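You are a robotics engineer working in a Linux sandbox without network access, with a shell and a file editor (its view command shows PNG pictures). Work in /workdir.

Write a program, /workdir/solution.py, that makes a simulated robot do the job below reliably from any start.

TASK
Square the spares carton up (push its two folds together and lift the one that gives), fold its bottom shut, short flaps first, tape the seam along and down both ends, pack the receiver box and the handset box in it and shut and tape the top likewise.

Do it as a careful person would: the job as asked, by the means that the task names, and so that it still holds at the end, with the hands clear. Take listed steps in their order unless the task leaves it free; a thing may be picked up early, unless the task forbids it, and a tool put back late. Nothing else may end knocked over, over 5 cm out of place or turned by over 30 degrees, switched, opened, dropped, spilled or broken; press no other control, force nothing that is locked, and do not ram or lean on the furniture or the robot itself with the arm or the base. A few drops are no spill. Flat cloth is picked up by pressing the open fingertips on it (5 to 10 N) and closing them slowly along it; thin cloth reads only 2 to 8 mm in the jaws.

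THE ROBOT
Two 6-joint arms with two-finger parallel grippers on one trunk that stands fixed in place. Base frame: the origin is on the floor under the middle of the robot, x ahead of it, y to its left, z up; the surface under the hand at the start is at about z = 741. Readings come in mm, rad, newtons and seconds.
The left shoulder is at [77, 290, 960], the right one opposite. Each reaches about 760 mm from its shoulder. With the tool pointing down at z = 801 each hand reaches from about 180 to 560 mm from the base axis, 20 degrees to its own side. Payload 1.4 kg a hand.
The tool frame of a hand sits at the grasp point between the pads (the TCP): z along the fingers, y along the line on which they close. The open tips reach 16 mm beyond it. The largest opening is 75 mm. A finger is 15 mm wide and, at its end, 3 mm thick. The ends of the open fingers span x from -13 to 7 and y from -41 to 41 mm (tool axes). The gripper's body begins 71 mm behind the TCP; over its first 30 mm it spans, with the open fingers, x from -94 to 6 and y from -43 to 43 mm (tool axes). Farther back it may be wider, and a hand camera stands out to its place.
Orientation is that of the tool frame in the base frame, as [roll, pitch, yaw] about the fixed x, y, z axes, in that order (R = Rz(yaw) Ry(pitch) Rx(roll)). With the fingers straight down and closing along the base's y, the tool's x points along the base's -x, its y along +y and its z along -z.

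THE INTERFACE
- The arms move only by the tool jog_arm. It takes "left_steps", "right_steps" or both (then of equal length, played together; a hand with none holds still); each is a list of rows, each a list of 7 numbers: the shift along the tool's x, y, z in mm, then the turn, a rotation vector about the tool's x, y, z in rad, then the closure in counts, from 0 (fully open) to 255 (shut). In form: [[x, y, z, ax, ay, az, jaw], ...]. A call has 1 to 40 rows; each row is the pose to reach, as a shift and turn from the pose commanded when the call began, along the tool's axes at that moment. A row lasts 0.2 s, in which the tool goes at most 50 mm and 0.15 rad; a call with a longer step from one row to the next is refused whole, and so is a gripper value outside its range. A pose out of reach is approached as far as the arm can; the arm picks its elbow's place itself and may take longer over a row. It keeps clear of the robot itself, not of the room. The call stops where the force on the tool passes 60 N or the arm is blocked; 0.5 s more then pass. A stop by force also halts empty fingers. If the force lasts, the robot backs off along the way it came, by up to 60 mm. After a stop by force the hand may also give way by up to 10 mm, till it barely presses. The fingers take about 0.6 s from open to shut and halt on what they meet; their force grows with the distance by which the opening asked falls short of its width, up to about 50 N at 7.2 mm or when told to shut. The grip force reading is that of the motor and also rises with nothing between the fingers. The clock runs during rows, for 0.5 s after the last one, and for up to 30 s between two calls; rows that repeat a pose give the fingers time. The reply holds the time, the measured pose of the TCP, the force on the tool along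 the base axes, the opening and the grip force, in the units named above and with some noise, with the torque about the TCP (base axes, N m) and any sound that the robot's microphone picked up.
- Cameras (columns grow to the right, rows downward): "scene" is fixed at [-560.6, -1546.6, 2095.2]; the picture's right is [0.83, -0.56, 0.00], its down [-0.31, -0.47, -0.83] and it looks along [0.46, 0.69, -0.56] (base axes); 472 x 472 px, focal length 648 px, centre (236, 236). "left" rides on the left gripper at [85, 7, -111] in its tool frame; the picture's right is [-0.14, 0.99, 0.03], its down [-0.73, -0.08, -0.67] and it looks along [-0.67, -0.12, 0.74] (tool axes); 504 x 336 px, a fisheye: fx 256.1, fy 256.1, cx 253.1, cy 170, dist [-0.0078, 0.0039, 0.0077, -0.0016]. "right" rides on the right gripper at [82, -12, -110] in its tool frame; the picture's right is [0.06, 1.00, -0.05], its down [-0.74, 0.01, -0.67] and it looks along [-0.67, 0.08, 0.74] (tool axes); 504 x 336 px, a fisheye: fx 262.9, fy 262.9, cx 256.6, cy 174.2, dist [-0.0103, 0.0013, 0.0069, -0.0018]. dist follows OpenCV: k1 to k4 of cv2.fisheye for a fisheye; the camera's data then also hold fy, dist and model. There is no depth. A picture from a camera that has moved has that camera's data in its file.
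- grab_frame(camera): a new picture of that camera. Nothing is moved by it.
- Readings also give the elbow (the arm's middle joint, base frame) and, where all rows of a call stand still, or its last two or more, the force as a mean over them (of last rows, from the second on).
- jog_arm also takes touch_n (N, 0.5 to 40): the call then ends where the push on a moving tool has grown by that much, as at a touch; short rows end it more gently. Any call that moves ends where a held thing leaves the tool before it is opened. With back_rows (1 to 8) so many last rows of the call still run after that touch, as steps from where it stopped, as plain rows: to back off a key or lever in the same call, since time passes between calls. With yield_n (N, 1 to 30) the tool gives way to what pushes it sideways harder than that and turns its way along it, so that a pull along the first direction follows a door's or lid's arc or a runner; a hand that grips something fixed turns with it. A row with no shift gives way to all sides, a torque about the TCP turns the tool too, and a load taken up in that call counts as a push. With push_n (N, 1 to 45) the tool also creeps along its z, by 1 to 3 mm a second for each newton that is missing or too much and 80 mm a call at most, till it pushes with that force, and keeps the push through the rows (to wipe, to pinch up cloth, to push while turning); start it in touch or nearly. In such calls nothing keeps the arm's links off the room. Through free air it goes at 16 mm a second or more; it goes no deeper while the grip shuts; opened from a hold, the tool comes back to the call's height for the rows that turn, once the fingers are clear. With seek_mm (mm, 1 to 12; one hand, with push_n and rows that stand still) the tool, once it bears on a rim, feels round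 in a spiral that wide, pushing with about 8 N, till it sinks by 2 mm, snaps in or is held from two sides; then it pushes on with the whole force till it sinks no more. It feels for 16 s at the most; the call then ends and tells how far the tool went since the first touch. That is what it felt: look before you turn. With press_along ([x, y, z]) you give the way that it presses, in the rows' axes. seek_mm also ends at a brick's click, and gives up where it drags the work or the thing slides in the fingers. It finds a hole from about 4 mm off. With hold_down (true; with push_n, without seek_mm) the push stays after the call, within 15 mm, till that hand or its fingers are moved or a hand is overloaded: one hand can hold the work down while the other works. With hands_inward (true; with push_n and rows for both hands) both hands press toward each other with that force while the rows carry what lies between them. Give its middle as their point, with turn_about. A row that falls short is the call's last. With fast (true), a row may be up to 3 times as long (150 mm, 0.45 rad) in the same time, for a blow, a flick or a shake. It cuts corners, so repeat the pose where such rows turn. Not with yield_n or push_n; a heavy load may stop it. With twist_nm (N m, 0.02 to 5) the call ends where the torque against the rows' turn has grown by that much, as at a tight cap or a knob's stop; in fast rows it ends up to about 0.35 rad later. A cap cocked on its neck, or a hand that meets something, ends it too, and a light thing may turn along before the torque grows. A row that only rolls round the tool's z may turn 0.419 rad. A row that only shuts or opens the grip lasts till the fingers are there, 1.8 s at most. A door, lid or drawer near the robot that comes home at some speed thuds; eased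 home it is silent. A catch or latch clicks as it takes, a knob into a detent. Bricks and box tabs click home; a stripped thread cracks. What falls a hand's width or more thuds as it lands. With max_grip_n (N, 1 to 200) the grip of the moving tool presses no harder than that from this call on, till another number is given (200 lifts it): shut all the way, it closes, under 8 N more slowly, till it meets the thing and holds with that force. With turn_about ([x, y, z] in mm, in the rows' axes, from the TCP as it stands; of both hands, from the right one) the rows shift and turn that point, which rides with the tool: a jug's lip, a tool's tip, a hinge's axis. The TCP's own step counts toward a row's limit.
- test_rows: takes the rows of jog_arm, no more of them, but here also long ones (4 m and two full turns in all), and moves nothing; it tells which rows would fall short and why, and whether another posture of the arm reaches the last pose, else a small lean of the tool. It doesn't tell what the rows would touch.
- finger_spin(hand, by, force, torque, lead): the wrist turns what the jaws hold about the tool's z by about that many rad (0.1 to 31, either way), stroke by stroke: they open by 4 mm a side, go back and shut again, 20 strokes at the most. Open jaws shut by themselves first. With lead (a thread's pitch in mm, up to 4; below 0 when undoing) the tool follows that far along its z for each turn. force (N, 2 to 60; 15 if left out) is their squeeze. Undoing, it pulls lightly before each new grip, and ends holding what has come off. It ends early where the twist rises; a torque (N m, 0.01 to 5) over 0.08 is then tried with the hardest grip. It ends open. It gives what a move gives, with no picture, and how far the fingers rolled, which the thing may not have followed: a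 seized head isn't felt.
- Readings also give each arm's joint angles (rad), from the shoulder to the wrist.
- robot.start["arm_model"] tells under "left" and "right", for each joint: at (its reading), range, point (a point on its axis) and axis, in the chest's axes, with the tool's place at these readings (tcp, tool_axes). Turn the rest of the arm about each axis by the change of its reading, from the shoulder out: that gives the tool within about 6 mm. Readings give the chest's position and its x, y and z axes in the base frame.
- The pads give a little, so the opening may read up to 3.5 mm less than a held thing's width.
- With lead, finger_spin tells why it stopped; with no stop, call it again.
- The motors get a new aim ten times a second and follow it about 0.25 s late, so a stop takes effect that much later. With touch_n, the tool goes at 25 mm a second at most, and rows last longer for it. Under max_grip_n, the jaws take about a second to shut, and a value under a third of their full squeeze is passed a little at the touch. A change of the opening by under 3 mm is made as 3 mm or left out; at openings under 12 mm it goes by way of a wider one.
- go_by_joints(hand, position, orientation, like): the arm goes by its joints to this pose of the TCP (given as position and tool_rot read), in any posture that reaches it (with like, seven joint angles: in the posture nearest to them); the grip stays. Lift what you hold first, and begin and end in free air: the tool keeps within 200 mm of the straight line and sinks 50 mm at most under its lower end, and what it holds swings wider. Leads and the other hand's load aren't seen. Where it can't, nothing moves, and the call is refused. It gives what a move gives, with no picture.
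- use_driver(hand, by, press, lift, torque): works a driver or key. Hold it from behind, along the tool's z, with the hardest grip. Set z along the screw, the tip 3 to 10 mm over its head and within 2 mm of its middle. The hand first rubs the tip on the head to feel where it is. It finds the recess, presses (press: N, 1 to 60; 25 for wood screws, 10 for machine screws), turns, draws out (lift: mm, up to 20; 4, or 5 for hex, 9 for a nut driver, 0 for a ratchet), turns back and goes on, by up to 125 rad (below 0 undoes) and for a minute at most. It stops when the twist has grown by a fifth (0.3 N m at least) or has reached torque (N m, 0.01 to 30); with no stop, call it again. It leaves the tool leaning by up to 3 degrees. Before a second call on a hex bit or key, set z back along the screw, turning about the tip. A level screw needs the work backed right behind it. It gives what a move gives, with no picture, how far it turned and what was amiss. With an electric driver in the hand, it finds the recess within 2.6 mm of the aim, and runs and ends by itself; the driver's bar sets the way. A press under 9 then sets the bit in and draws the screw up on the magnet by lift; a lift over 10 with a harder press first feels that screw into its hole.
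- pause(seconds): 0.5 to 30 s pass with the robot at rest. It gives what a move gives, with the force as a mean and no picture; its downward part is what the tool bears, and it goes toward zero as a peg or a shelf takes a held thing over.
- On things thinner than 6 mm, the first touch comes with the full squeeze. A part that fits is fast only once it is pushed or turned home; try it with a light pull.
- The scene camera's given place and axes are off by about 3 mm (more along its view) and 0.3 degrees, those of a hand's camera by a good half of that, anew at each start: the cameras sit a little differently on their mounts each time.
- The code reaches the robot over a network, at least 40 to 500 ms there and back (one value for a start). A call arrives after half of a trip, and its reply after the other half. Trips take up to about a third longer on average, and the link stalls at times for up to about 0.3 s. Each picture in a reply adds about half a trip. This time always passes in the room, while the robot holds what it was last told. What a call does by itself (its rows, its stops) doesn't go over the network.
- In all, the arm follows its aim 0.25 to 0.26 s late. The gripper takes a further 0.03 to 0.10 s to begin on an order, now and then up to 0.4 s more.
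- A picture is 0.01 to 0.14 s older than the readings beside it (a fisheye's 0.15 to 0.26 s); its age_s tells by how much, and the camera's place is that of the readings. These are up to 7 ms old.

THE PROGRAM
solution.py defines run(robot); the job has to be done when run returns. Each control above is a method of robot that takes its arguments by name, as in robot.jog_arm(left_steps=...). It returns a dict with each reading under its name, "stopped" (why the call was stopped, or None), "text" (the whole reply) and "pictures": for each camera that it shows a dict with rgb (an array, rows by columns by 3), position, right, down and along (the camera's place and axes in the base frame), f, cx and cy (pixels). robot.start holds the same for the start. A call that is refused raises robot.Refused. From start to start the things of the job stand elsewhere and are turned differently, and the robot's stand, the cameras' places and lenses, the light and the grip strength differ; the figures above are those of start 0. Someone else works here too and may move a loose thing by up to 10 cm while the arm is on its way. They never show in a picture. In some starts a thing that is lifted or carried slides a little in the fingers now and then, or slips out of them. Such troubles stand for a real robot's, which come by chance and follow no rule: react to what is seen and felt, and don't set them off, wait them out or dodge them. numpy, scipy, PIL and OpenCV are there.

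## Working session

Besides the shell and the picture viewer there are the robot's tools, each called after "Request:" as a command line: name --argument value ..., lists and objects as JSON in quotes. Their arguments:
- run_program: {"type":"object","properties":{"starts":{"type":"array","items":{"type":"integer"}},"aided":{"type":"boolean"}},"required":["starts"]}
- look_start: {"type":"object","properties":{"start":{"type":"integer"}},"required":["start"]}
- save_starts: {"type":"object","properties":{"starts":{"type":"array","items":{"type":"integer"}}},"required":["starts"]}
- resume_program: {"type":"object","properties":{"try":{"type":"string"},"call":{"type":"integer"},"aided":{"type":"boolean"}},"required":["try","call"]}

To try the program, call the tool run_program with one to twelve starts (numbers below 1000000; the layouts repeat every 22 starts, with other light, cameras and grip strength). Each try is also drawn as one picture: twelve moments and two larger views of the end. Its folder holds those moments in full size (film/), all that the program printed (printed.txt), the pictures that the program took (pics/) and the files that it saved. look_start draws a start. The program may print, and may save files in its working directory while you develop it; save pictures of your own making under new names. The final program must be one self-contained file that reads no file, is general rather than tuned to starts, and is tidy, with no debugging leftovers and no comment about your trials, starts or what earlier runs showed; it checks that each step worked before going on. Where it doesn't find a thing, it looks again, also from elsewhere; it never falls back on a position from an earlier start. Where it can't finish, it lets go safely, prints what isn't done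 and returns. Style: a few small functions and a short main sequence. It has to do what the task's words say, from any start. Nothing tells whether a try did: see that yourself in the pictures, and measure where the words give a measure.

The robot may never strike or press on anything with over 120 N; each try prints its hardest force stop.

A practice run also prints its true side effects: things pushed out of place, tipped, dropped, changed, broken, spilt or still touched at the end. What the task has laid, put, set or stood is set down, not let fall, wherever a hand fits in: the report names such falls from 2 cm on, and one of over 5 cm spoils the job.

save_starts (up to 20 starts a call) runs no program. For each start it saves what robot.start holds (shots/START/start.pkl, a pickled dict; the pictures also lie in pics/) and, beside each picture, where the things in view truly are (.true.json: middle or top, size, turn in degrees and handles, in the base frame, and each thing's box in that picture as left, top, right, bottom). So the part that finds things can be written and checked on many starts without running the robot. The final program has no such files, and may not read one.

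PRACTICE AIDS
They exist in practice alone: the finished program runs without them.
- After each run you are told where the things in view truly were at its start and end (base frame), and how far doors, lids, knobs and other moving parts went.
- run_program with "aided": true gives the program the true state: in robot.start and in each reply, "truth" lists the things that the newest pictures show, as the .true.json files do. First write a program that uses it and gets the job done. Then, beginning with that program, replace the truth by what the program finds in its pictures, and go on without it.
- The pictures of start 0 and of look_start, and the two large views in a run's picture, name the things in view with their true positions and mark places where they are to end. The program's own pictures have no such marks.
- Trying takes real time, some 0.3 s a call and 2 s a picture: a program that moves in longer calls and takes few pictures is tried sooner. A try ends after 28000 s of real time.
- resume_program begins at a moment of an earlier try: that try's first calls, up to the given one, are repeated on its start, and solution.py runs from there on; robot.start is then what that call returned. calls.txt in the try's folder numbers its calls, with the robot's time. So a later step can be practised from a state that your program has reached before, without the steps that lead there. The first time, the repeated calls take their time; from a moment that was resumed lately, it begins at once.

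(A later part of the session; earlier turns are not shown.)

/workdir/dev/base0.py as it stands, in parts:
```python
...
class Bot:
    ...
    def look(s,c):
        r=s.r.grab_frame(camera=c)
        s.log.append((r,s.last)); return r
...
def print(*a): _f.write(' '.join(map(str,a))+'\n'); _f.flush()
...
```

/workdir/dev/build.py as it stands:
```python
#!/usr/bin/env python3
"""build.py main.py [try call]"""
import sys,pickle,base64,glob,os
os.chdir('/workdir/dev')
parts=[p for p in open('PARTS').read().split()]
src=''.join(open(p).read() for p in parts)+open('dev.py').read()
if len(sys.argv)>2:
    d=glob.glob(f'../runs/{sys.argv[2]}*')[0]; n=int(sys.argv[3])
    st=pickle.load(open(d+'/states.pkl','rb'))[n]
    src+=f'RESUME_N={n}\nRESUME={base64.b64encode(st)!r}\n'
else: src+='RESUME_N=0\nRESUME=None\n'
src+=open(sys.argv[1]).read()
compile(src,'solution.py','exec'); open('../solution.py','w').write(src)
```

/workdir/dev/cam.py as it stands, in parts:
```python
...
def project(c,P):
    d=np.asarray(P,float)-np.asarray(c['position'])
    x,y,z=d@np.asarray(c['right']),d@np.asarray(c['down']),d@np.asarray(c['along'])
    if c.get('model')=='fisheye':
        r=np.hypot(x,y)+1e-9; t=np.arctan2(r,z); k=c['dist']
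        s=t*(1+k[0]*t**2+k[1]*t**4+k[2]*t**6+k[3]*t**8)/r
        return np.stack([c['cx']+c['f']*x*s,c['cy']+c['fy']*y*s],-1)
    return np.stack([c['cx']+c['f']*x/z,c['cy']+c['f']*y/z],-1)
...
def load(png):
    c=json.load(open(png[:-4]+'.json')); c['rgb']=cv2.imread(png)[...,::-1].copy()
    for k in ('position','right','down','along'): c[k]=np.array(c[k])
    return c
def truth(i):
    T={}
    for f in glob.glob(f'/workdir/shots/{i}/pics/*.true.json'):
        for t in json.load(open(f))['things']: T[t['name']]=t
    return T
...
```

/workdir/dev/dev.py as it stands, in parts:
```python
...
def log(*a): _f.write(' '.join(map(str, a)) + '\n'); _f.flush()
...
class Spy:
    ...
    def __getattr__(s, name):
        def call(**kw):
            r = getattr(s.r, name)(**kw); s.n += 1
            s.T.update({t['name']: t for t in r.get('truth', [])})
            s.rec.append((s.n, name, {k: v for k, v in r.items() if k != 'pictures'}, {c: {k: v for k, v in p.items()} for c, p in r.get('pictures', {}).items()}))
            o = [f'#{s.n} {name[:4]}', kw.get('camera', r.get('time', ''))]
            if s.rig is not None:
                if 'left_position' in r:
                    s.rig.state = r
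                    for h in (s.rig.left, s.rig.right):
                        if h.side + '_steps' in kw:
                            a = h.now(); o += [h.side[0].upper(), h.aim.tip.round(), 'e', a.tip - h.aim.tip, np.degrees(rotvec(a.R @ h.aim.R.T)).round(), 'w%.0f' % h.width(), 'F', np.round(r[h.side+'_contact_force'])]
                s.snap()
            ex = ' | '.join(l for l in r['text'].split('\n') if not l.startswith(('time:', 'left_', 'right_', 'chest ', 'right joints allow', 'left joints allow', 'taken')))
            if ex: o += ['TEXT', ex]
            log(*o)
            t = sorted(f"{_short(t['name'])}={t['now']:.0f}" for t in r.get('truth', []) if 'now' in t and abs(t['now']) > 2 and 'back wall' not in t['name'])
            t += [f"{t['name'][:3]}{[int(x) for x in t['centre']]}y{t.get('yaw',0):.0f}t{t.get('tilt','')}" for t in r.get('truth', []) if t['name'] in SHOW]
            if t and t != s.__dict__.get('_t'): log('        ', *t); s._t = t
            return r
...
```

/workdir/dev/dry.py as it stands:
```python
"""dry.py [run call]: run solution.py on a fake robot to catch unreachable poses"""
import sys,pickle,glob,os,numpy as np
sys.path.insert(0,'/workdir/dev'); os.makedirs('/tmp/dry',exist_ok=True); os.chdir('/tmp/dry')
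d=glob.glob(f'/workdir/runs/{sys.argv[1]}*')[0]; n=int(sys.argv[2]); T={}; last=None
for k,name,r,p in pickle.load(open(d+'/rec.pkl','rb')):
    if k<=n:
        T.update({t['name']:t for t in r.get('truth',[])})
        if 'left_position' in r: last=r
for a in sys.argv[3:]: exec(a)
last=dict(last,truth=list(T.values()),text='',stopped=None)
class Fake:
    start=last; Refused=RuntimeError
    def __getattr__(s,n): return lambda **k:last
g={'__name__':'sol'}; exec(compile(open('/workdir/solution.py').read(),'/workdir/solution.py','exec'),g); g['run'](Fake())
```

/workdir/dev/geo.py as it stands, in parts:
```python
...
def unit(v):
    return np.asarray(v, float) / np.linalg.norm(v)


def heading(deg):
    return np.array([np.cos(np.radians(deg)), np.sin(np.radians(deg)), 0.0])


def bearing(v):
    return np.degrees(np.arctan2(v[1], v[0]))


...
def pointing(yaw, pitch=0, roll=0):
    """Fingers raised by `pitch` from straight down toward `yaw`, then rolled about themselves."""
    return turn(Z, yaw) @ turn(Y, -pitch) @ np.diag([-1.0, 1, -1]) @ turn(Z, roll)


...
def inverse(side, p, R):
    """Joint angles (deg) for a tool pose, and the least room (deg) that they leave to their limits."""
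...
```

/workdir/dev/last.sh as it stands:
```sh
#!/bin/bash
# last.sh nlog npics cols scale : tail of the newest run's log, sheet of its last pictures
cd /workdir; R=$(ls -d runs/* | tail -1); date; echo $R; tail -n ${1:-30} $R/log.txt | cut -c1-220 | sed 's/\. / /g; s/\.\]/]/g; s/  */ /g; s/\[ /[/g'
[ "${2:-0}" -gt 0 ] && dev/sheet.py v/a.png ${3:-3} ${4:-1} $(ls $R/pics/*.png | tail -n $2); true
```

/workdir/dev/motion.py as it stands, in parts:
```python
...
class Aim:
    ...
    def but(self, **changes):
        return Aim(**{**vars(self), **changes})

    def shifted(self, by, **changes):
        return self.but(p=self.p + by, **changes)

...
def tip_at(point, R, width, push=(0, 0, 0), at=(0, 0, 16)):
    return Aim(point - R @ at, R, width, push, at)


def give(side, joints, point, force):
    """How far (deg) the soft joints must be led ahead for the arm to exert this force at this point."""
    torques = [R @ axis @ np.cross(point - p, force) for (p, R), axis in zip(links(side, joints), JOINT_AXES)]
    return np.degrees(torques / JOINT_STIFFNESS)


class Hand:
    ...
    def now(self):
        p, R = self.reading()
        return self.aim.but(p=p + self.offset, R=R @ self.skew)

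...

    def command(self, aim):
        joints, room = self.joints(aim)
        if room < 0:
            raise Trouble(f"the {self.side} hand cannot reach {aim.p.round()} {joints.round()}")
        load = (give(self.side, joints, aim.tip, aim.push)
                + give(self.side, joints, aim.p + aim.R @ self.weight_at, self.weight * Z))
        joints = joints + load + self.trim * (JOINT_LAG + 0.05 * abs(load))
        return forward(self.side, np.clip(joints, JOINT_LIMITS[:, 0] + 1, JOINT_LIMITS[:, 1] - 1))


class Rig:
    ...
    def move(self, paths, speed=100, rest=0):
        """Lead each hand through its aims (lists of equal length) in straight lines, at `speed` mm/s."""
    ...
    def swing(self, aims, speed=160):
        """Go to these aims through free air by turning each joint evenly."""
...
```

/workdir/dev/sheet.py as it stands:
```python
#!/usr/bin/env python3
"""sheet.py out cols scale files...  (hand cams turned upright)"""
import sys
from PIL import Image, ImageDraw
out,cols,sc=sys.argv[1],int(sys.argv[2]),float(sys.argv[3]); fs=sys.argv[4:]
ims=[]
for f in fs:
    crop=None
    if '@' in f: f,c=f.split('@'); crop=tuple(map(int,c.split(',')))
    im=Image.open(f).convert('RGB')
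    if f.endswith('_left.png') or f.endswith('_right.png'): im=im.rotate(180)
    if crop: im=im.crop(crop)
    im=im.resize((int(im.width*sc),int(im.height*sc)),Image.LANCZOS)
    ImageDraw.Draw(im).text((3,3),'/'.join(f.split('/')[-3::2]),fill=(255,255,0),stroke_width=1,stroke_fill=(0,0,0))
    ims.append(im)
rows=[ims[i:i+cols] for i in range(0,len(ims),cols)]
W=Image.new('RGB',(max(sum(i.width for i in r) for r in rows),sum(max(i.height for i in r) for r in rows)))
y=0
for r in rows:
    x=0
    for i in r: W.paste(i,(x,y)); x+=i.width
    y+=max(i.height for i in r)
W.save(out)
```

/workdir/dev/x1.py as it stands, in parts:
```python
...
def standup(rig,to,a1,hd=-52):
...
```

View /workdir/runs/027_start18/film.png

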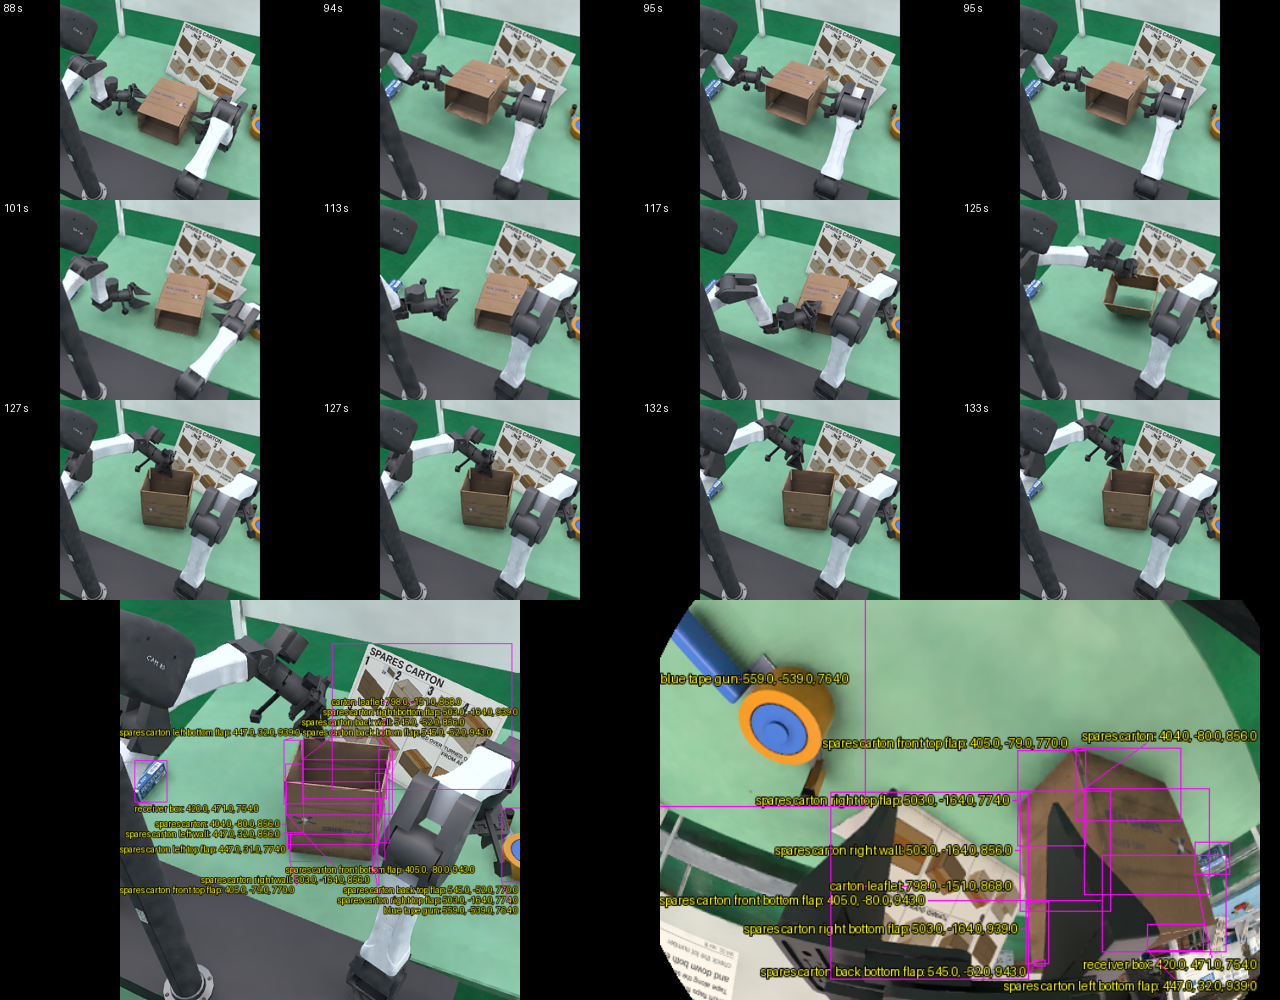

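```bash
cd /workdir; python3 - <<'E'
import sys; sys.path.insert(0,'dev')
from cam import *
from geo import *
T=truth(0); t=T['carton leaflet']; print(t)
u=heading(t['yaw']); c=np.array(t['centre']); 
n=heading(t['yaw']+90); up=unit(n*130+Z*265)
best=[]
for f in glob.glob('runs/00[34]*/pics/*_right.png')+glob.glob('runs/00[34]*/pics/*_left.png'):
    k=load(f); P=[c+a*u*200+b*up*140 for a in(-1,1) for b in(-1,1)]; uv=project(k,P)
    ins=((uv>0)&(uv<[504,336])).all(1).sum()
    best.append((ins,np.ptp(uv,axis=0).prod(),f))
best.sort(reverse=True); print(best[:8])
import os
os.system('dev/sheet.py v/a.png 2 1.6 '+' '.join(b[2] for b in best[:2]))
E
```

```text
Traceback (most recent call last):
  File "<stdin>", line 4, in <module>
KeyError: 'carton leaflet'
```

View /workdir/v/a.png

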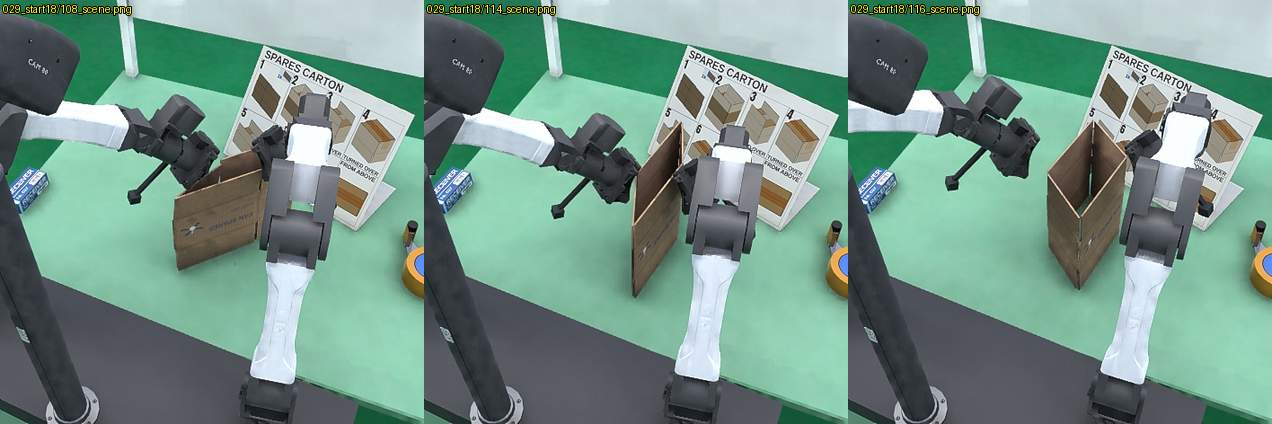

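```bash
cd /workdir; python3 - <<'E'
import sys; sys.path.insert(0,'dev')
from cam import *
from geo import *
best=[]
for d in glob.glob('runs/*'):
    try: rec=pickle.load(open(d+'/rec.pkl','rb'))
    except Exception: continue
    ts=[t for r in rec for t in r[2].get('truth',[]) if t['name']=='carton leaflet']
    if not ts: continue
    t=ts[0]
    u=heading(t['yaw']); c=np.array(t['centre']); n=heading(t['yaw']+90); up=unit(n*130+Z*265)
    for f in glob.glob(d+'/pics/*_right.png')+glob.glob(d+'/pics/*_left.png'):
        k=load(f); P=[c+a*u*200+b*up*140 for a in(-1,1) for b in(-1,1)]; uv=project(k,P)
        ins=((uv>0)&(uv<[504,336])).all(1).sum()
        best.append((ins,np.ptp(uv,axis=0).prod(),f))
best.sort(reverse=True); print(best[:5])
import os
os.system('dev/sheet.py v/a.png 2 1.5 '+' '.join(b[2] for b in best[:2]))
E
```

```text
[(np.int64(4), np.float64(40856.89986350106), 'runs/018_start18/pics/075_left.png'), (np.int64(4), np.float64(34142.943219261346), 'runs/021_start18/pics/080_left.png'), (np.int64(4), np.float64(28452.721500260915), 'runs/021_start18/pics/071_left.png'), (np.int64(4), np.float64(26499.410390146248), 'runs/027_start18/pics/095_right.png'), (np.int64(3), np.float64(39780.8257111435), 'runs/016_start18/pics/043_left.png')]
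```

View /workdir/v/a.png

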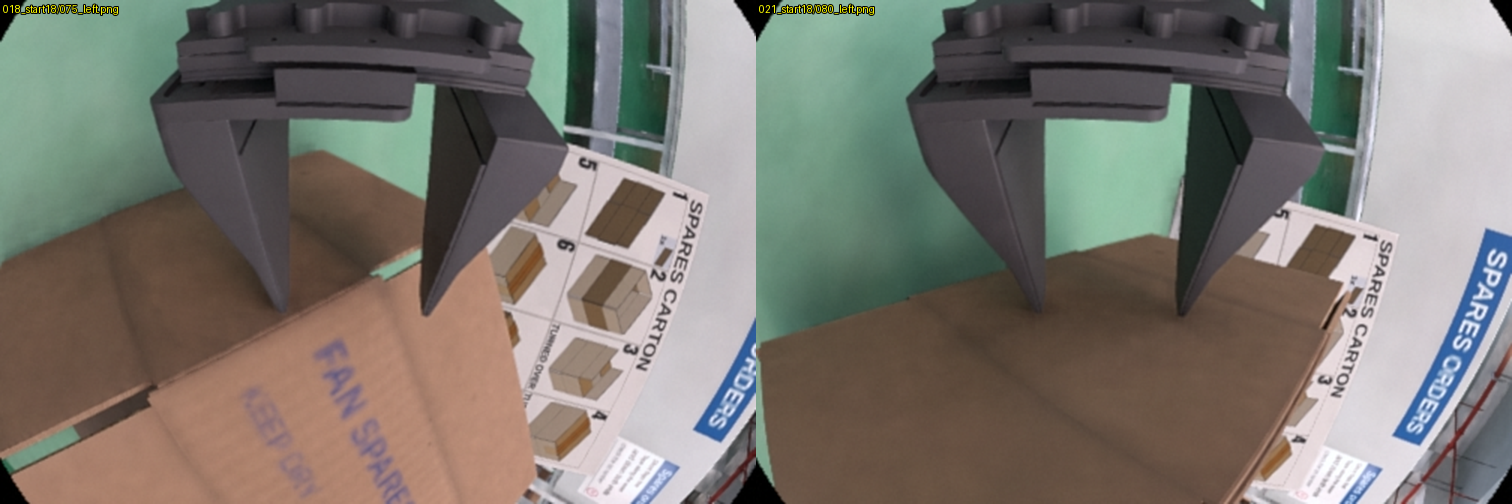

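View /workdir/v/layouts.png

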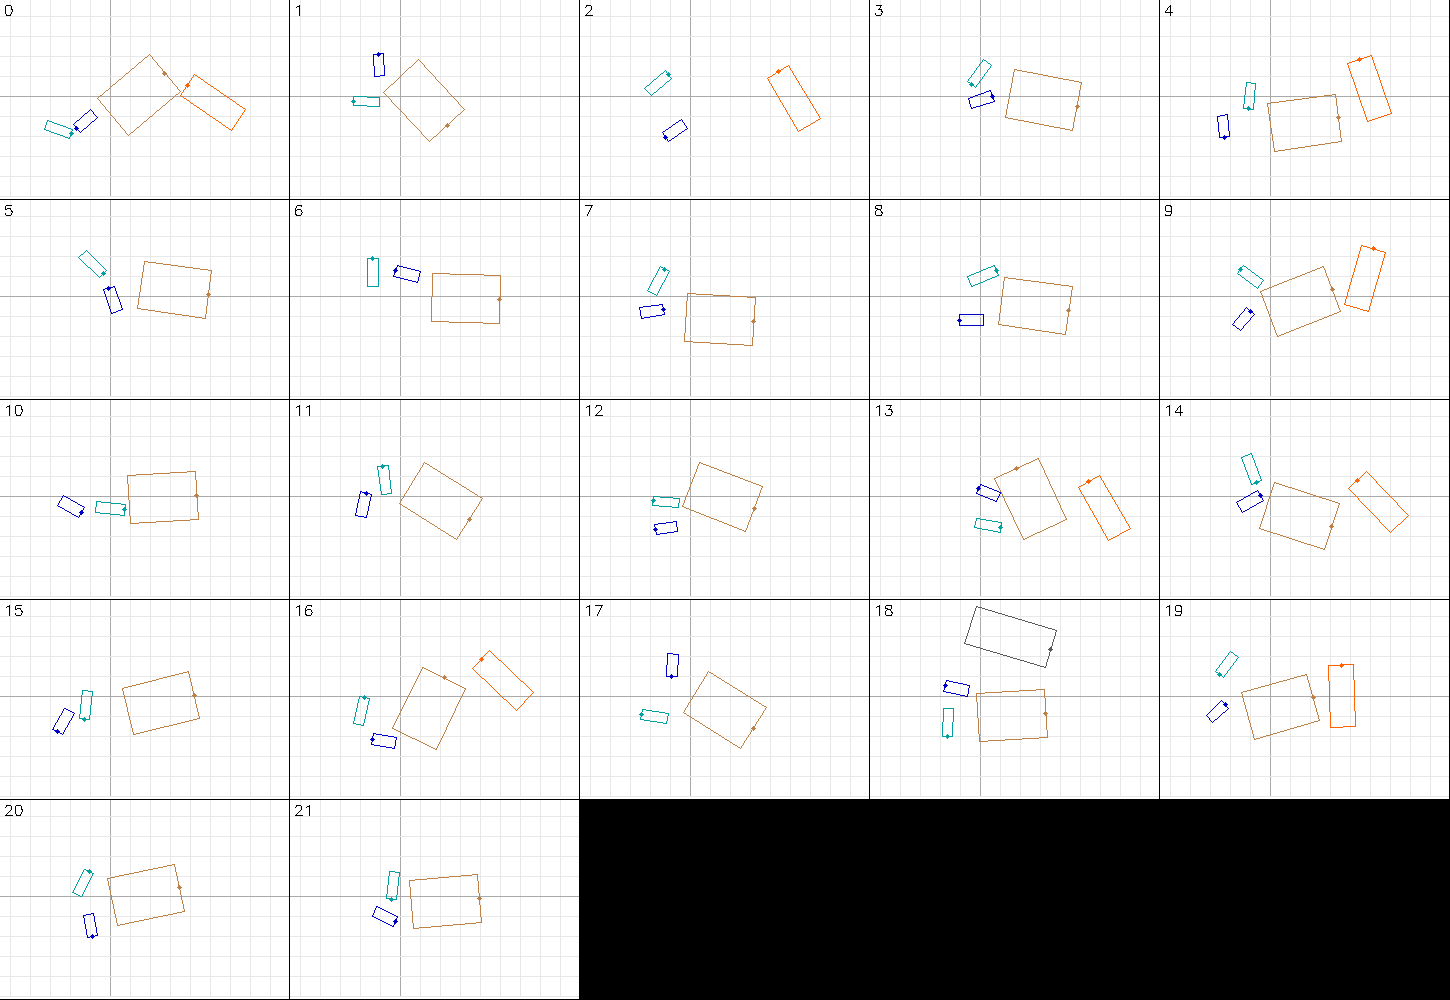

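```bash
cd /workdir; cat dev/layouts.py; cd dev; python3 layouts.py
```

```text
from cam import *
from geo import *
import sys
def rect(c,yaw,a0,a1,b):
    u,v=heading(yaw)[:2],heading(yaw+90)[:2]; c=np.array(c[:2])
    return np.array([c+a0*u-b*v,c+a1*u-b*v,c+a1*u+b*v,c+a0*u+b*v])
def alltruth(i):
    T={}
    for d in glob.glob('/workdir/shots/*'):
        n=int(d.split('/')[-1])
        if n%22==i: T.update(truth(n))
    return T
if __name__=='__main__':
  ims=[]; s=0.2
  for i in range(22):
    T=alltruth(i); im=np.full((200,290,3),255,np.uint8)
    px=lambda P:np.round(np.c_[(550-P[:,1])*s,(980-P[:,0])*s]).astype(np.int32)
    for y in range(-800,501,100): cv2.line(im,*px(np.array([[0,y],[1000,y]])).tolist(),(170,170,170) if y==0 else (232,232,232))
    for x in range(0,1000,100): cv2.line(im,*px(np.array([[x,-900],[x,550]])).tolist(),(170,170,170) if x==500 else (232,232,232))
    o=[i]
    for n,col in(('spares carton',(190,130,70)),('receiver box',(0,0,200)),('handset box',(0,160,160)),('blue tape gun',(255,100,0)),('carton leaflet',(90,90,90))):
        if n not in T: continue
        t=T[n]; a,b=t['size'][0]/2,t['size'][1]/2
        P=rect(t['centre'],t['yaw'],-100,240,120) if n=='spares carton' else rect(t['centre'],t['yaw'],-a,a,b)
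        cv2.polylines(im,[px(P)],True,col); cv2.circle(im,px((P[1:2]+P[2:3])/2)[0].tolist(),2,col,-1)
        o+=[n[:3],[int(x) for x in t['centre'][:2]],int(t['yaw'])]
    print(*o)
    cv2.putText(im,str(i),(3,15),0,.5,(0,0,0)); im[:,-1]=0; im[-1]=0; ims.append(im)
  ims+=[ims[0]*0]*3
  save('../v/layouts.png',np.vstack([np.hstack(ims[i:i+5]) for i in range(0,25,5)]))
0 spa [463, -87] -50 rec [378, 126] 130 han [335, 259] -109 blu [470, -513] 56
1 spa [530, -70] -137 rec [657, 108] 4 han [475, 170] 89
2 rec [329, 79] 125 han [567, 162] -49 blu [491, -517] 31
3 spa [496, -247] -101 rec [484, -4] -72 han [613, 5] 144
4 spa [360, -103] -82 rec [351, 235] -173 han [502, 103] 174 blu [540, -496] 19
5 spa [544, -252] -98 rec [484, -12] 19 han [663, 89] -134
6 spa [492, -257] -92 rec [612, -33] 74 han [620, 138] 0
7 spa [390, -77] -94 rec [427, 192] -82 han [577, 160] -27
8 spa [463, -204] -98 rec [382, 45] 90 han [602, -14] -68
9 spa [450, -85] -69 rec [386, 134] -41 han [598, 100] 53 blu [591, -473] -16
10 spa [491, -192] -87 rec [450, 197] -121 han [440, 0] -95
11 spa [513, -141] -122 rec [459, 185] -13 han [582, 79] 7
12 spa [524, -95] -111 rec [343, 121] 98 han [472, 122] 85
13 spa [424, -281] 25 rec [518, -39] 68 han [356, -39] -100 blu [443, -619] 30
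14 spa [425, -78] -108 rec [475, 101] -59 han [638, 96] -160 blu [472, -540] 44
15 spa [449, -185] -76 rec [375, 235] 150 han [457, 122] 174
16 spa [378, -114] -26 rec [277, 82] 80 han [429, 195] -11 blu [580, -513] 46
17 spa [468, -112] -122 rec [656, 91] 177 han [401, 180] 81
18 spa [400, -87] -86 rec [541, 118] 78 han [370, 162] 178 car [798, -151] -107
19 spa [430, 17] -74 rec [424, 266] -47 han [661, 218] 143 blu [503, -358] 2
20 spa [493, -108] -78 rec [354, 100] -170 han [568, 137] -28
21 spa [469, -154] -85 rec [401, 78] -115 han [555, 38] 174
```

```bash
cd /workdir/dev; python3 - <<'E'
from coll import *
for cx,cy,a in((475,-66,-74),(440,-20,-90),(400,0,-90),(470,0,-90)):
  u=heading(a); c=np.array([cx,cy,904.]); print(cx,cy,a)
  for pitch in(0,20,40,60,75):
    o=[]
    for side,s in(('left',1),('right',-1)):
      for roll in(0,180):
        R=pointing(a+(0 if s>0 else 180),pitch,roll); rs=[]
        for deg in(0,90,135):
            t=np.radians(deg); i=s*u; p=c-102*i+50*(Z*np.cos(t)+i*np.sin(t))-R[:,2]*16
            rs.append(int(inverse(side,p,R)[1]))
        o+=[side[0],roll,rs]
    print('  ',pitch,*o)
E
```

```text
475 -66 -74
   0 l 0 [-45, -56, -30] l 180 [-19, -23, -22] r 0 [-9, 4, 13] r 180 [-8, 7, 15]
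   20 l 0 [16, 20, 31] l 180 [-14, -19, -18] r 0 [-11, 8, 15] r 180 [-9, 10, 16]
   40 l 0 [45, 55, 61] l 180 [-15, -21, -19] r 0 [-21, 7, 12] r 180 [-16, 8, 12]
   60 l 0 [44, 48, 47] l 180 [-23, -29, -27] r 0 [-44, -3, 0] r 180 [-39, -1, -1]
   75 l 0 [34, 40, 38] l 180 [-38, -43, -42] r 0 [-77, -29, -30] r 180 [-67, -27, -37]
440 -20 -90
   0 l 0 [-7, -4, 10] l 180 [3, -2, 0] r 0 [0, 6, 16] r 180 [6, 2, 3]
   20 l 0 [13, 23, 31] l 180 [10, 3, 5] r 0 [14, 25, 32] r 180 [16, 8, 10]
   40 l 0 [28, 43, 49] l 180 [15, 6, 8] r 0 [24, 40, 46] r 180 [22, 13, 15]
   60 l 0 [30, 33, 32] l 180 [16, 3, 6] r 0 [28, 30, 29] r 180 [28, 13, 18]
   75 l 0 [14, 19, 17] l 180 [10, -11, -5] r 0 [13, 15, 14] r 180 [13, 5, 13]
400 0 -90
   0 l 0 [4, 10, 20] l 180 [3, -2, -1] r 0 [4, 10, 20] r 180 [3, -2, -1]
   20 l 0 [19, 30, 37] l 180 [11, 3, 5] r 0 [19, 30, 37] r 180 [11, 3, 5]
   40 l 0 [31, 47, 51] l 180 [17, 7, 10] r 0 [31, 47, 51] r 180 [17, 7, 10]
   60 l 0 [29, 32, 31] l 180 [21, 6, 10] r 0 [29, 32, 31] r 180 [21, 6, 10]
   75 l 0 [13, 18, 16] l 180 [13, -6, 0] r 0 [13, 18, 16] r 180 [13, -6, 0]
470 0 -90
   0 l 0 [-21, -17, 6] l 180 [0, 1, 3] r 0 [-21, -17, 6] r 180 [0, 1, 3]
   20 l 0 [8, 18, 27] l 180 [14, 7, 9] r 0 [8, 18, 27] r 180 [14, 7, 9]
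   40 l 0 [22, 37, 43] l 180 [19, 10, 13] r 0 [22, 37, 43] r 180 [19, 10, 13]
   60 l 0 [29, 31, 30] l 180 [22, 9, 13] r 0 [29, 31, 30] r 180 [22, 9, 13]
   75 l 0 [13, 16, 15] l 180 [13, -1, 4] r 0 [13, 16, 15] r 180 [13, -1, 4]
```

```bash
cd /workdir; cut -c1-170 runs/027*/log.txt; sed -n '/^def main/,$p' runs/027*/solution.py
```

```text
#54 grab scene
         lW=90 rW=90 spa[462, -8, 821]y-91t11
#55 jog_ 97.7 L [502. -10. 835.] e [-1.6  0.1 -4.1] [ 0.  1. -0.] w50 F [-1.  8.  2.] R [ 538. -210.  835.] e [ 1.  -0.4 -0.6] [-0.  0. -0.] w50 F [-3. -2.  2.]
         lW=88 rW=88 spa[518, -112, 760]y-81t2
#56 jog_ 98.7 L [502. -10. 807.] e [-0.  -1.   3.3] [-0. -0. -0.] w50 F [-4.  8.  5.] R [ 538. -210.  807.] e [ 2.4 -1.6  1.5] [-0. -1. -0.] w50 F [-1. -6.  2.]
         lW=90 rW=90 spa[521, -113, 737]y-81t0
#57 jog_ 99.8 L [502. -10. 807.] e [2.2 0.3 3.1] [-0. -1.  0.] w50 F [0. 0. 1.] R [ 538. -210.  807.] e [ 3.8 -4.2  1.7] [-0. -1. -0.] w50 F [-3.  2.  2.]
         lW=90 rW=90 spa[522, -113, 737]y-81t0
#58 jog_ 101.4 L [494.  40. 807.] e [-1.2  0.7 -2.5] [0. 1. 0.] w50 F [ 1. -1. -4.] R [ 546. -260.  807.] e [ 2.  -0.5 -0.4] [-0. -1.  0.] w50 F [ 4. -4. -1.] TEXT the ri
         lW=88 rW=88 spa[522, -113, 737]y-81t0
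#59 jog_ 106.2 L [494.  90. 887.] e [-1.1  0.6 -2.8] [ 0.  0. -0.] w50 F [ 1. -1. -3.] R [ 405. -367.  935.] e [-3.5  0.8 -1.5] [0. 1. 0.] w75 F [ 3. -2.  2.]
#60 jog_ 113.0 L [370.  28. 957.] e [-0.5  1.3 -2.3] [0. 0. 0.] w50 F [2. 1. 0.]
#61 jog_ 114.9 L [ 377. -123.  936.] e [ 0.4  0.7 -1.8] [0. 0. 0.] w50 F [-1.  4.  2.]
#62 jog_ 117.2 L [ 451. -137.  876.] e [0.9 0.7 1.6] [-0. -0. -0.] w50 F [-3.  3.  3.]
         lW=87 rW=87 spa[523, -113, 737]y-82t0
#63 grab scene
#64 jog_ 119.9 L [ 451. -137.  876.] e [ 2.7 -1.7 10.8] [-1. -2. -0.] w3 F [-2.  2.  1.]
         bB=-6 lW=85 rW=85 spa[521, -113, 738]y-82t1
#65 jog_ 121.3 L [ 468. -131.  938.] e [-1.1  2.4 -9.6] [ 1.  1. -0.] w3 F [-1.  0. -3.]
         lW=85 rW=85 spa[497, -105, 768]y-82t15
#66 jog_ 122.8 L [ 483. -117.  974.] e [ -0.9   1.8 -11.4] [1. 1. 0.] w3 F [-1.  1. -3.]
         lW=85 rW=85 spa[470, -98, 797]y-80t30
#67 jog_ 124.9 L [516. -87. 990.] e [-2.2  3.5 -8.3] [1. 1. 0.] w3 F [-4.  4. -2.]
         lW=85 rW=85 spa[426, -85, 840]y-77t59
#68 jog_ 127.0 L [542. -54. 949.] e [-1.   2.9 -4.4] [1. 0. 0.] w3 F [-9.  3. -3.]
         lW=85 rW=85 spa[399, -74, 862]y-74t88
#69 grab scene
         lW=85 rW=85 spa[400, -74, 862]y-74t88
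#70 jog_ 128.4 L [542. -54. 929.] e [5.1 0.4 7.1] [-0. -1.  0.] w3 F [ 5. -3.  6.]
         lW=85 rW=85 spa[404, -79, 858]y-74t90
#71 jog_ 130.3 L [542. -54. 929.] e [ 3.9 -0.6  6.7] [-1. -1.  0.] w50 F [ 1. -1.  3.]
         lW=85 rW=85 spa[404, -80, 856]y-74t90
#72 jog_ 132.0 L [542.  -4. 999.] e [ 0.2  0.8 -5.6] [0. 0. 0.] w50 F [-1. -0. -2.]
#73 grab scene
#74 grab right
def main(rig):
    L,Rh=rig.left,rig.right; look=lambda c='scene':rig.robot.grab_frame(camera=c)
    look(); o=np.array([520,-110,735.]); a=-80
    rig.move(clamp(rig,o+100*Z,a,108,0,7),80); rig.move(clamp(rig,o+72*Z,a,108,0,7),80)
    rig.move(clamp(rig,o+72*Z,a,108,0,0),80); rig.move(clamp(rig,o+72*Z,a,108,50,0),80)
    rig.swing({Rh:Aim([400,-370,950],pointing(30,20),75),L:L.aim.shifted(80*Z+50*Y)})
    rig.swing({L:Aim([360,40,960],pointing(-50,80,90),50)})
    standup(rig,(470,-60),-75)
    look();look('right')
```

```bash
cd /workdir; cat > dev/m.py <<'E'
def main(rig):
    L,Rh=rig.left,rig.right; look=lambda c='scene':rig.robot.grab_frame(camera=c)
    look()
    standup(rig,(450,-10),-90)
    look(); c=np.array([452,-10,904.]); a=-90; u=heading(a)
    def at(deg,r=50,gap=0,f=0):
        t=np.radians(deg); o={}
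        for h,s in((L,1),(Rh,-1)):
            i=s*u; along=Z*np.cos(t)+i*np.sin(t); out=Z*np.sin(t)-i*np.cos(t)
            o[h]=tip_at(c-102*i+r*along+(4+gap)*out,pointing(bearing(i),np.interp(deg,[0,135],[55,22])),70,-f*out)
        return o
    rig.move({L:L.aim.shifted(120*Y+20*Z)})
    rig.swing(at(0,gap=40))
    rig.move(at(0))
    for f in(1,2,3): rig.move(at(10,f=f),60,rest=2)
    for d in (25,40,60,90): rig.move(at(d,f=3),60,rest=2)
    look()
    rig.move(at(90,f=1),60,rest=2)
    for d in (70,50,30,0): rig.move(at(d,f=0),60,rest=2)
    look()
E
python3 dev/build.py m.py 027 60; python3 dev/dry.py 027 60
```

```text
    main(rig)
    ~~~~^^^^^
  File "/workdir/solution.py", line 346, in main
    rig.move({L:L.aim.shifted(120*Y+20*Z)})
    ~~~~~~~~^^^^^^^^^^^^^^^^^^^^^^^^^^^^^^^
  File "/workdir/solution.py", line 195, in move
    (p0, R0), (p1, R1) = hand.command(way[leg - 1]), hand.command(way[leg])
                                                     ~~~~~~~~~~~~^^^^^^^^^^
  File "/workdir/solution.py", line 159, in command
    raise Trouble(f"the {self.side} hand cannot reach {aim.p.round()} {joints.round()}")
sol.Trouble: the left hand cannot reach [ 521.  160. 1029.] [ -4.  57. -76. 103. -52.  83.]
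```

```bash
cd /workdir; sed -i 's/rig.move({L:L.aim.shifted(120\*Y+20\*Z)})/rig.swing({L:Aim([440,170,1030],pointing(-90,60),70)})/' dev/m.py; python3 dev/build.py m.py 027 60; python3 dev/dry.py 027 60
```

```text
(no output)
```

Request:
resume_program --try "027_start18" --call 60 --aided true

```text
start 18: the program ran to its end; ended at 158 s after 31 calls; force stops 0; side effects: sp handset on the floor; sp handset was dropped, not set down; handset box was let fall 73 cm into its place; picture: runs/030_start18/film.png
truly, at the start (base frame, mm): spares carton middle [400.0, -87.0, 737.0], turned -86.0 degrees; receiver box middle [541.0, 118.0, 754.0], turned 78.0 degrees; spares carton inside top [355.0, -90.0, 808.0], turned -86.0 degrees; handset box middle [370.0, 162.0, 751.0], turned 178.0 degrees; spares carton back wall middle [408.0, -227.0, 745.0], turned to 178.0 degrees (shut 90.0, open 0.0); spares carton back bottom flap middle [322.0, -232.0, 745.0], turned to 0.0 degrees (shut 90.0, open 0.0); spares carton front bottom flap middle [314.0, -93.0, 737.0], turned to 0.0 degrees (shut 90.0, open 0.0); spares carton left wall middle [398.0, -57.0, 743.0], turned to 2.0 degrees (shut 90.0, open 0.0); spares carton left bottom flap middle [316.0, -62.0, 743.0], turned to 0.0 degrees (shut 90.0, open 0.0); spares carton back top flap middle [494.0, -222.0, 745.0], turned to 0.0 degrees (shut 90.0, open 0.0); spares carton front top flap middle [486.0, -82.0, 737.0], turned to 0.0 degrees (shut 90.0, open 0.0); spares carton left top flap middle [480.0, -52.0, 743.0], turned to 0.0 degrees (shut 90.0, open 0.0); carton leaflet middle [798.0, -151.0, 868.0], turned -107.0 degrees
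truly, at the end (base frame, mm): spares carton middle [390.0, -78.0, 856.0], turned -4.0 degrees; receiver box middle [420.0, 471.0, 754.0], turned 1.0 degrees; spares carton inside top [395.0, -6.0, 901.0], turned -4.0 degrees; spares carton back bottom flap middle [455.0, 50.0, 943.0], turned to 0.3 degrees (shut 90.0, open 0.0); spares carton front bottom flap middle [390.0, -78.0, 943.0], turned to -0.0 degrees (shut 90.0, open 0.0); spares carton back wall middle [455.0, 50.0, 856.0], turned to 113.6 degrees (shut 90.0, open 0.0); spares carton right bottom flap middle [523.0, -22.0, 939.0], turned to 1.5 degrees (shut 90.0, open 0.0); spares carton right wall middle [524.0, -22.0, 856.0], turned to 66.4 degrees (shut 90.0, open 0.0); spares carton left bottom flap middle [322.0, -6.0, 939.0], turned to 1.4 degrees (shut 90.0, open 0.0); spares carton back top flap middle [455.0, 50.0, 770.0], turned to -0.8 degrees (shut 90.0, open 0.0); spares carton left wall middle [321.0, -5.0, 856.0], turned to 66.4 degrees (shut 90.0, open 0.0); spares carton front top flap middle [390.0, -77.0, 770.0], turned to 0.8 degrees (shut 90.0, open 0.0); spares carton right top flap middle [524.0, -22.0, 774.0], turned to -0.0 degrees (shut 90.0, open 0.0); spares carton left top flap middle [322.0, -6.0, 774.0], turned to 1.2 degrees (shut 90.0, open 0.0); carton leaflet middle [798.0, -151.0, 868.0], turned -107.0 degrees; blue tape gun middle [559.0, -539.0, 764.0], turned 61.0 degrees
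truly, parts that move: spares carton back wall turns from 90 (shut) to 0 (open) degrees: 178 at the start, 89.9 to 178 on the way, 113.6 at the end; spares carton back bottom flap turns from 90 (shut) to 0 (open) degrees: 0 at the start, -6.4 to 1.3 on the way, 0.3 at the end; spares carton front bottom flap turns from 90 (shut) to 0 (open) degrees: 0 at the start, -0.5 to 0.4 on the way, -0 at the end; spares carton left wall turns from 90 (shut) to 0 (open) degrees: 2 at the start, 2 to 90.1 on the way, 66.4 at the end; spares carton left bottom flap turns from 90 (shut) to 0 (open) degrees: 0 at the start, 0 to 4.1 on the way, 1.4 at the end; spares carton back top flap turns from 90 (shut) to 0 (open) degrees: 0 at the start, -1.2 to 0 on the way, -0.8 at the end; spares carton front top flap turns from 90 (shut) to 0 (open) degrees: 0 at the start, 0 to 1.4 on the way, 0.8 at the end; spares carton left top flap turns from 90 (shut) to 0 (open) degrees: 0 at the start, 0 to 1.4 on the way, 1.2 at the end
```

```bash
cd /workdir; dev/last.sh 42 3 3 0.9
```

```text
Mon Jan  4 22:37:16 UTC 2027
runs/030_start18
#67 jog_ 123.0 L [477 -103 974] e [-0.6 2.1 -11.1] [1 2 0] w3 F [1 -2 -2]
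 lW=85 rW=85 spa[465, -82, 798]y-84t30
#68 jog_ 125.1 L [502 -60 990] e [-2.2 3 -8.5] [1 1 0] w3 F [-4 2 -3]
 lW=85 rW=85 spa[412, -44, 841]y-86t59
#69 jog_ 127.3 L [521 -23 949] e [0.8 2.8 -3 ] [1 0 0] w3 F [-9 2 -2]
 lW=85 rW=85 spa[379, -5, 863]y-90t88
#70 grab scene
#71 jog_ 128.8 L [521 -23 929] e [2.5 1.4 6.9] [-0 -1 0] w3 F [6 -2 4]
 lW=84 rW=84 spa[379, -5, 857]y-90t90
#72 jog_ 131.3 L [521 -23 929] e [2.2 0.7 6.9] [-0 -1 0] w50 F [-2 0 -0]
 lW=84 rW=84 spa[379, -6, 856]y-90t90
#73 jog_ 132.9 L [521 27 999] e [0 1.1 4 ] [0 -0 -0] w50 F [-6 1 -2]
#74 grab scene
#75 jog_ 135.0 L [440 156 1022] e [0 2 -2.5] [0 0 -0] w70 F [6 1 2]
#76 jog_ 138.1 L [452 136 954] e [0.1 -0.2 -2.7] [-0 0 -0] w70 F [-3 0 -0] R [452 -156 954] e [-1.6 -0.4 -0.5] [-0 0 -0] w72 F [-6 0 -1]
#77 jog_ 139.4 L [452 96 954] e [0.3 0.1 -1.7] [-0 0 -0] w70 F [4 1 -0] R [452 -116 954] e [0.1 0.6 -1.4] [0 0 -0] w72 F [4 -1 -0]
 lW=84 rW=84 spa[380, -9, 856]y-86t90
#78 jog_ 140.9 L [452 87 954] e [1 1.7 -1.6] [0 0 0] w70 F [-1 2 -2] R [452 -107 954] e [0.5 -0.5 -1.6] [-0 -0 -0] w72 F [-0 -2 -2]
 lB=4 lW=76 rB=4 rW=76 spa[375, -12, 856]y-76t90
#79 jog_ 142.2 L [452 87 954] e [0.9 -2.1 0.3] [0 -0 -0] w70 F [-3 2 -1] R [452 -107 954] e [0.5 2.8 0 ] [-0 -0 0] w72 F [-1 -1 -0]
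 lB=4 lW=70 rB=4 rW=70 spa[368, -12, 856]y-70t90
#80 jog_ 143.4 L [452 87 954] e [-0.1 -4.4 1.1] [-0 -0 -1] w70 F [-2 1 -0] R [452 -107 954] e [1.2 6.4 1.2] [0 -1 1] w72 F [1 -1 -1]
 lB=4 lW=66 rB=4 rW=66 spa[371, -12, 856]y-66t90
#81 jog_ 144.9 L [452 74 951] e [-3.3 -5.1 -2.1] [-1 1 -1] w70 F [-3 2 -0] R [452 -94 951] e [0.8 6.9 1.5] [1 -1 1] w72 F [-4 -1 -0]
 lB=4 lW=53 rB=2 rW=53 spa[344, -24, 856]y-46t90
#82 jog_ 146.4 L [452 63 945] e [-6.9 -4.3 1.3] [-1 1 -0] w70 F [-4 2 1] R [452 -83 945] e [1.9 1.9 -2.7] [0 -0 0] w72 F [-2 -3 0]
 lB=3 lW=46 rB=2 rW=46 spa[341, -19, 856]y-42t90
#83 jog_ 148.1 L [452 51 932] e [-6.8 -2.9 -0.7] [-0 2 -0] w70 F [1 1 2] R [452 -71 932] e [0.6 0.2 -8.8] [-1 0 -0] w72 F [-1 -1 -1]
 lW=43 rW=43 spa[376, -49, 856]y-17t90
#84 jog_ 149.9 L [452 42 908] e [-5.9 8.7 -6.4] [2 2 0] w70 F [-1 1 2] R [452 -62 908] e [-1.8 -6.9 -5.4] [-1 1 -1] w72 F [-2 -2 1]
 lB=2 lW=35 rW=35 spa[380, -46, 856]y-8t90
#85 grab scene
#86 jog_ 151.4 L [452 42 908] e [-5.5 8 -5.8] [2 2 0] w70 F [-3 2 0] R [452 -62 908] e [-0.6 -6.1 -4 ] [-1 1 -1] w72 F [-1 -2 0]
 lB=2 lW=34 rW=34 spa[381, -47, 856]y-7t90
#87 jog_ 153.1 L [452 46 925] e [-1.9 3.4 -5.5] [1 1 0] w70 F [4 -0 0] R [452 -66 925] e [0.6 -2.6 -6.1] [-1 0 -0] w72 F [2 0 -1]
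 lW=40 rB=2 rW=40 spa[388, -52, 857]y-9t89
#88 jog_ 154.6 L [452 56 939] e [0.6 2.4 -2.4] [0 -0 0] w70 F [1 -2 0] R [452 -76 939] e [-0.2 -0.9 -2.9] [-0 0 -0] w72 F [4 1 1]
 lW=60 rW=60 spa[389, -73, 856]y-1t90
#89 jog_ 156.1 L [452 70 949] e [1.1 1 -1.5] [0 0 0] w70 F [4 -1 0] R [452 -90 949] e [-1.4 -0.5 -1.4] [-0 1 -0] w72 F [3 0 1]
 lW=66 rW=66 spa[390, -78, 856]y-4t90
#90 jog_ 157.8 L [452 96 954] e [-1.4 1.2 -1.9] [0 0 0] w70 F [1 -0 -1] R [452 -116 954] e [-1 -0.1 -1.5] [-0 0 -0] w72 F [4 -0 0]
#91 grab scene
```

View /workdir/v/a.png

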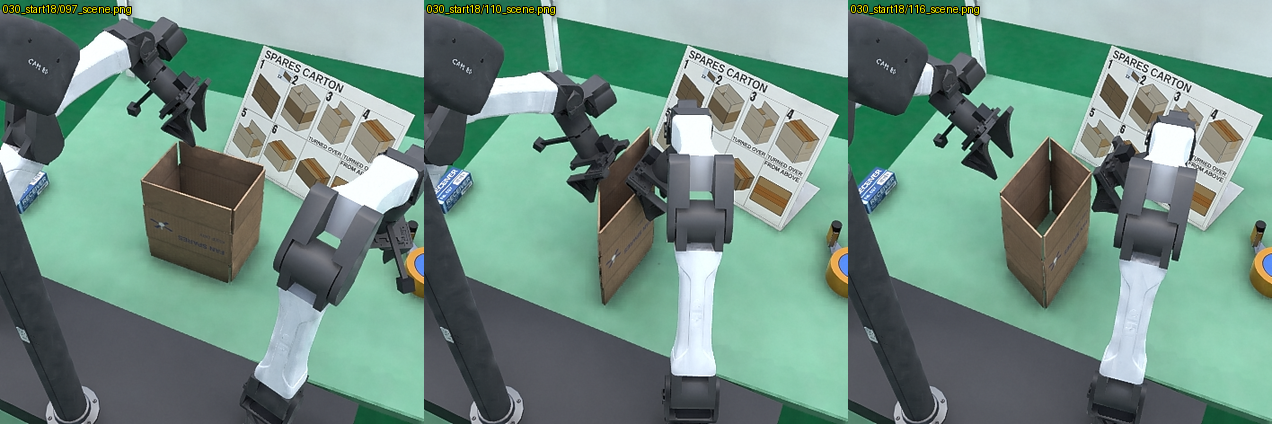

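```bash
cd /workdir
python3 - <<'E'
p='dev/motion.py'; s=open(p).read()
s=s.replace('''    def command(self, aim):''','''    def felt(self):
        """The force that the hand exerts, from how far its joints lag behind their aim."""
        joints = self.joints(self.aim)[0]
        per_newton = np.transpose([give(self.side, joints, self.aim.tip, axis) for axis in (X, Y, Z)])
        return self.aim.push + np.linalg.lstsq(per_newton, joints - self.joints(self.now())[0], rcond=None)[0]

    def command(self, aim):''')
open(p,'w').write(s)
p='dev/dev.py'; s=open(p).read()
s=s.replace("'F', np.round(r[h.side+'_contact_force'])","'f', h.felt()")
open(p,'w').write(s)
E
cat > dev/m.py <<'E'
def main(rig):
    L,Rh=rig.left,rig.right; look=lambda c='scene':rig.robot.grab_frame(camera=c)
    for h in(L,Rh):
        if not hasattr(h,'trim'): h.trim=np.zeros(6)
    look()
    hold=tip_at(np.array([472,20,744.]),pointing(0,10),50)
    rig.swing({L:hold.shifted(40*Z)}); rig.move({L:hold}); rig.move({L:hold.but(push=-14*Z)})
    for nm,R,w in(('tips',pointing(0,10),50),('p55',pointing(90,55),50),('side',pointing(90,45,90),0)):
        for wh,p in(('wall',(472,-170,745)),('flap',(387,-170,745)),('table',(420,-310,737))):
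            if nm!='tips' and wh=='table': continue
            A=tip_at(np.array(p,float),R,w); log(nm,wh); d=Y if nm=='tips' else X*0.4
            rig.swing({Rh:A.shifted(40*Z-25*d)}); rig.move({Rh:[A.shifted(-25*d),A.shifted(-25*d,push=-3*Z)]})
            rig.move({Rh:A.shifted(25*d,push=-3*Z)},40)
            rig.move({Rh:Rh.aim},rest=10)
            rig.move({Rh:A.shifted(25*d+40*Z)})
E
python3 dev/build.py m.py 015 23; python3 dev/dry.py 015 23
```

```text
(no output)
```

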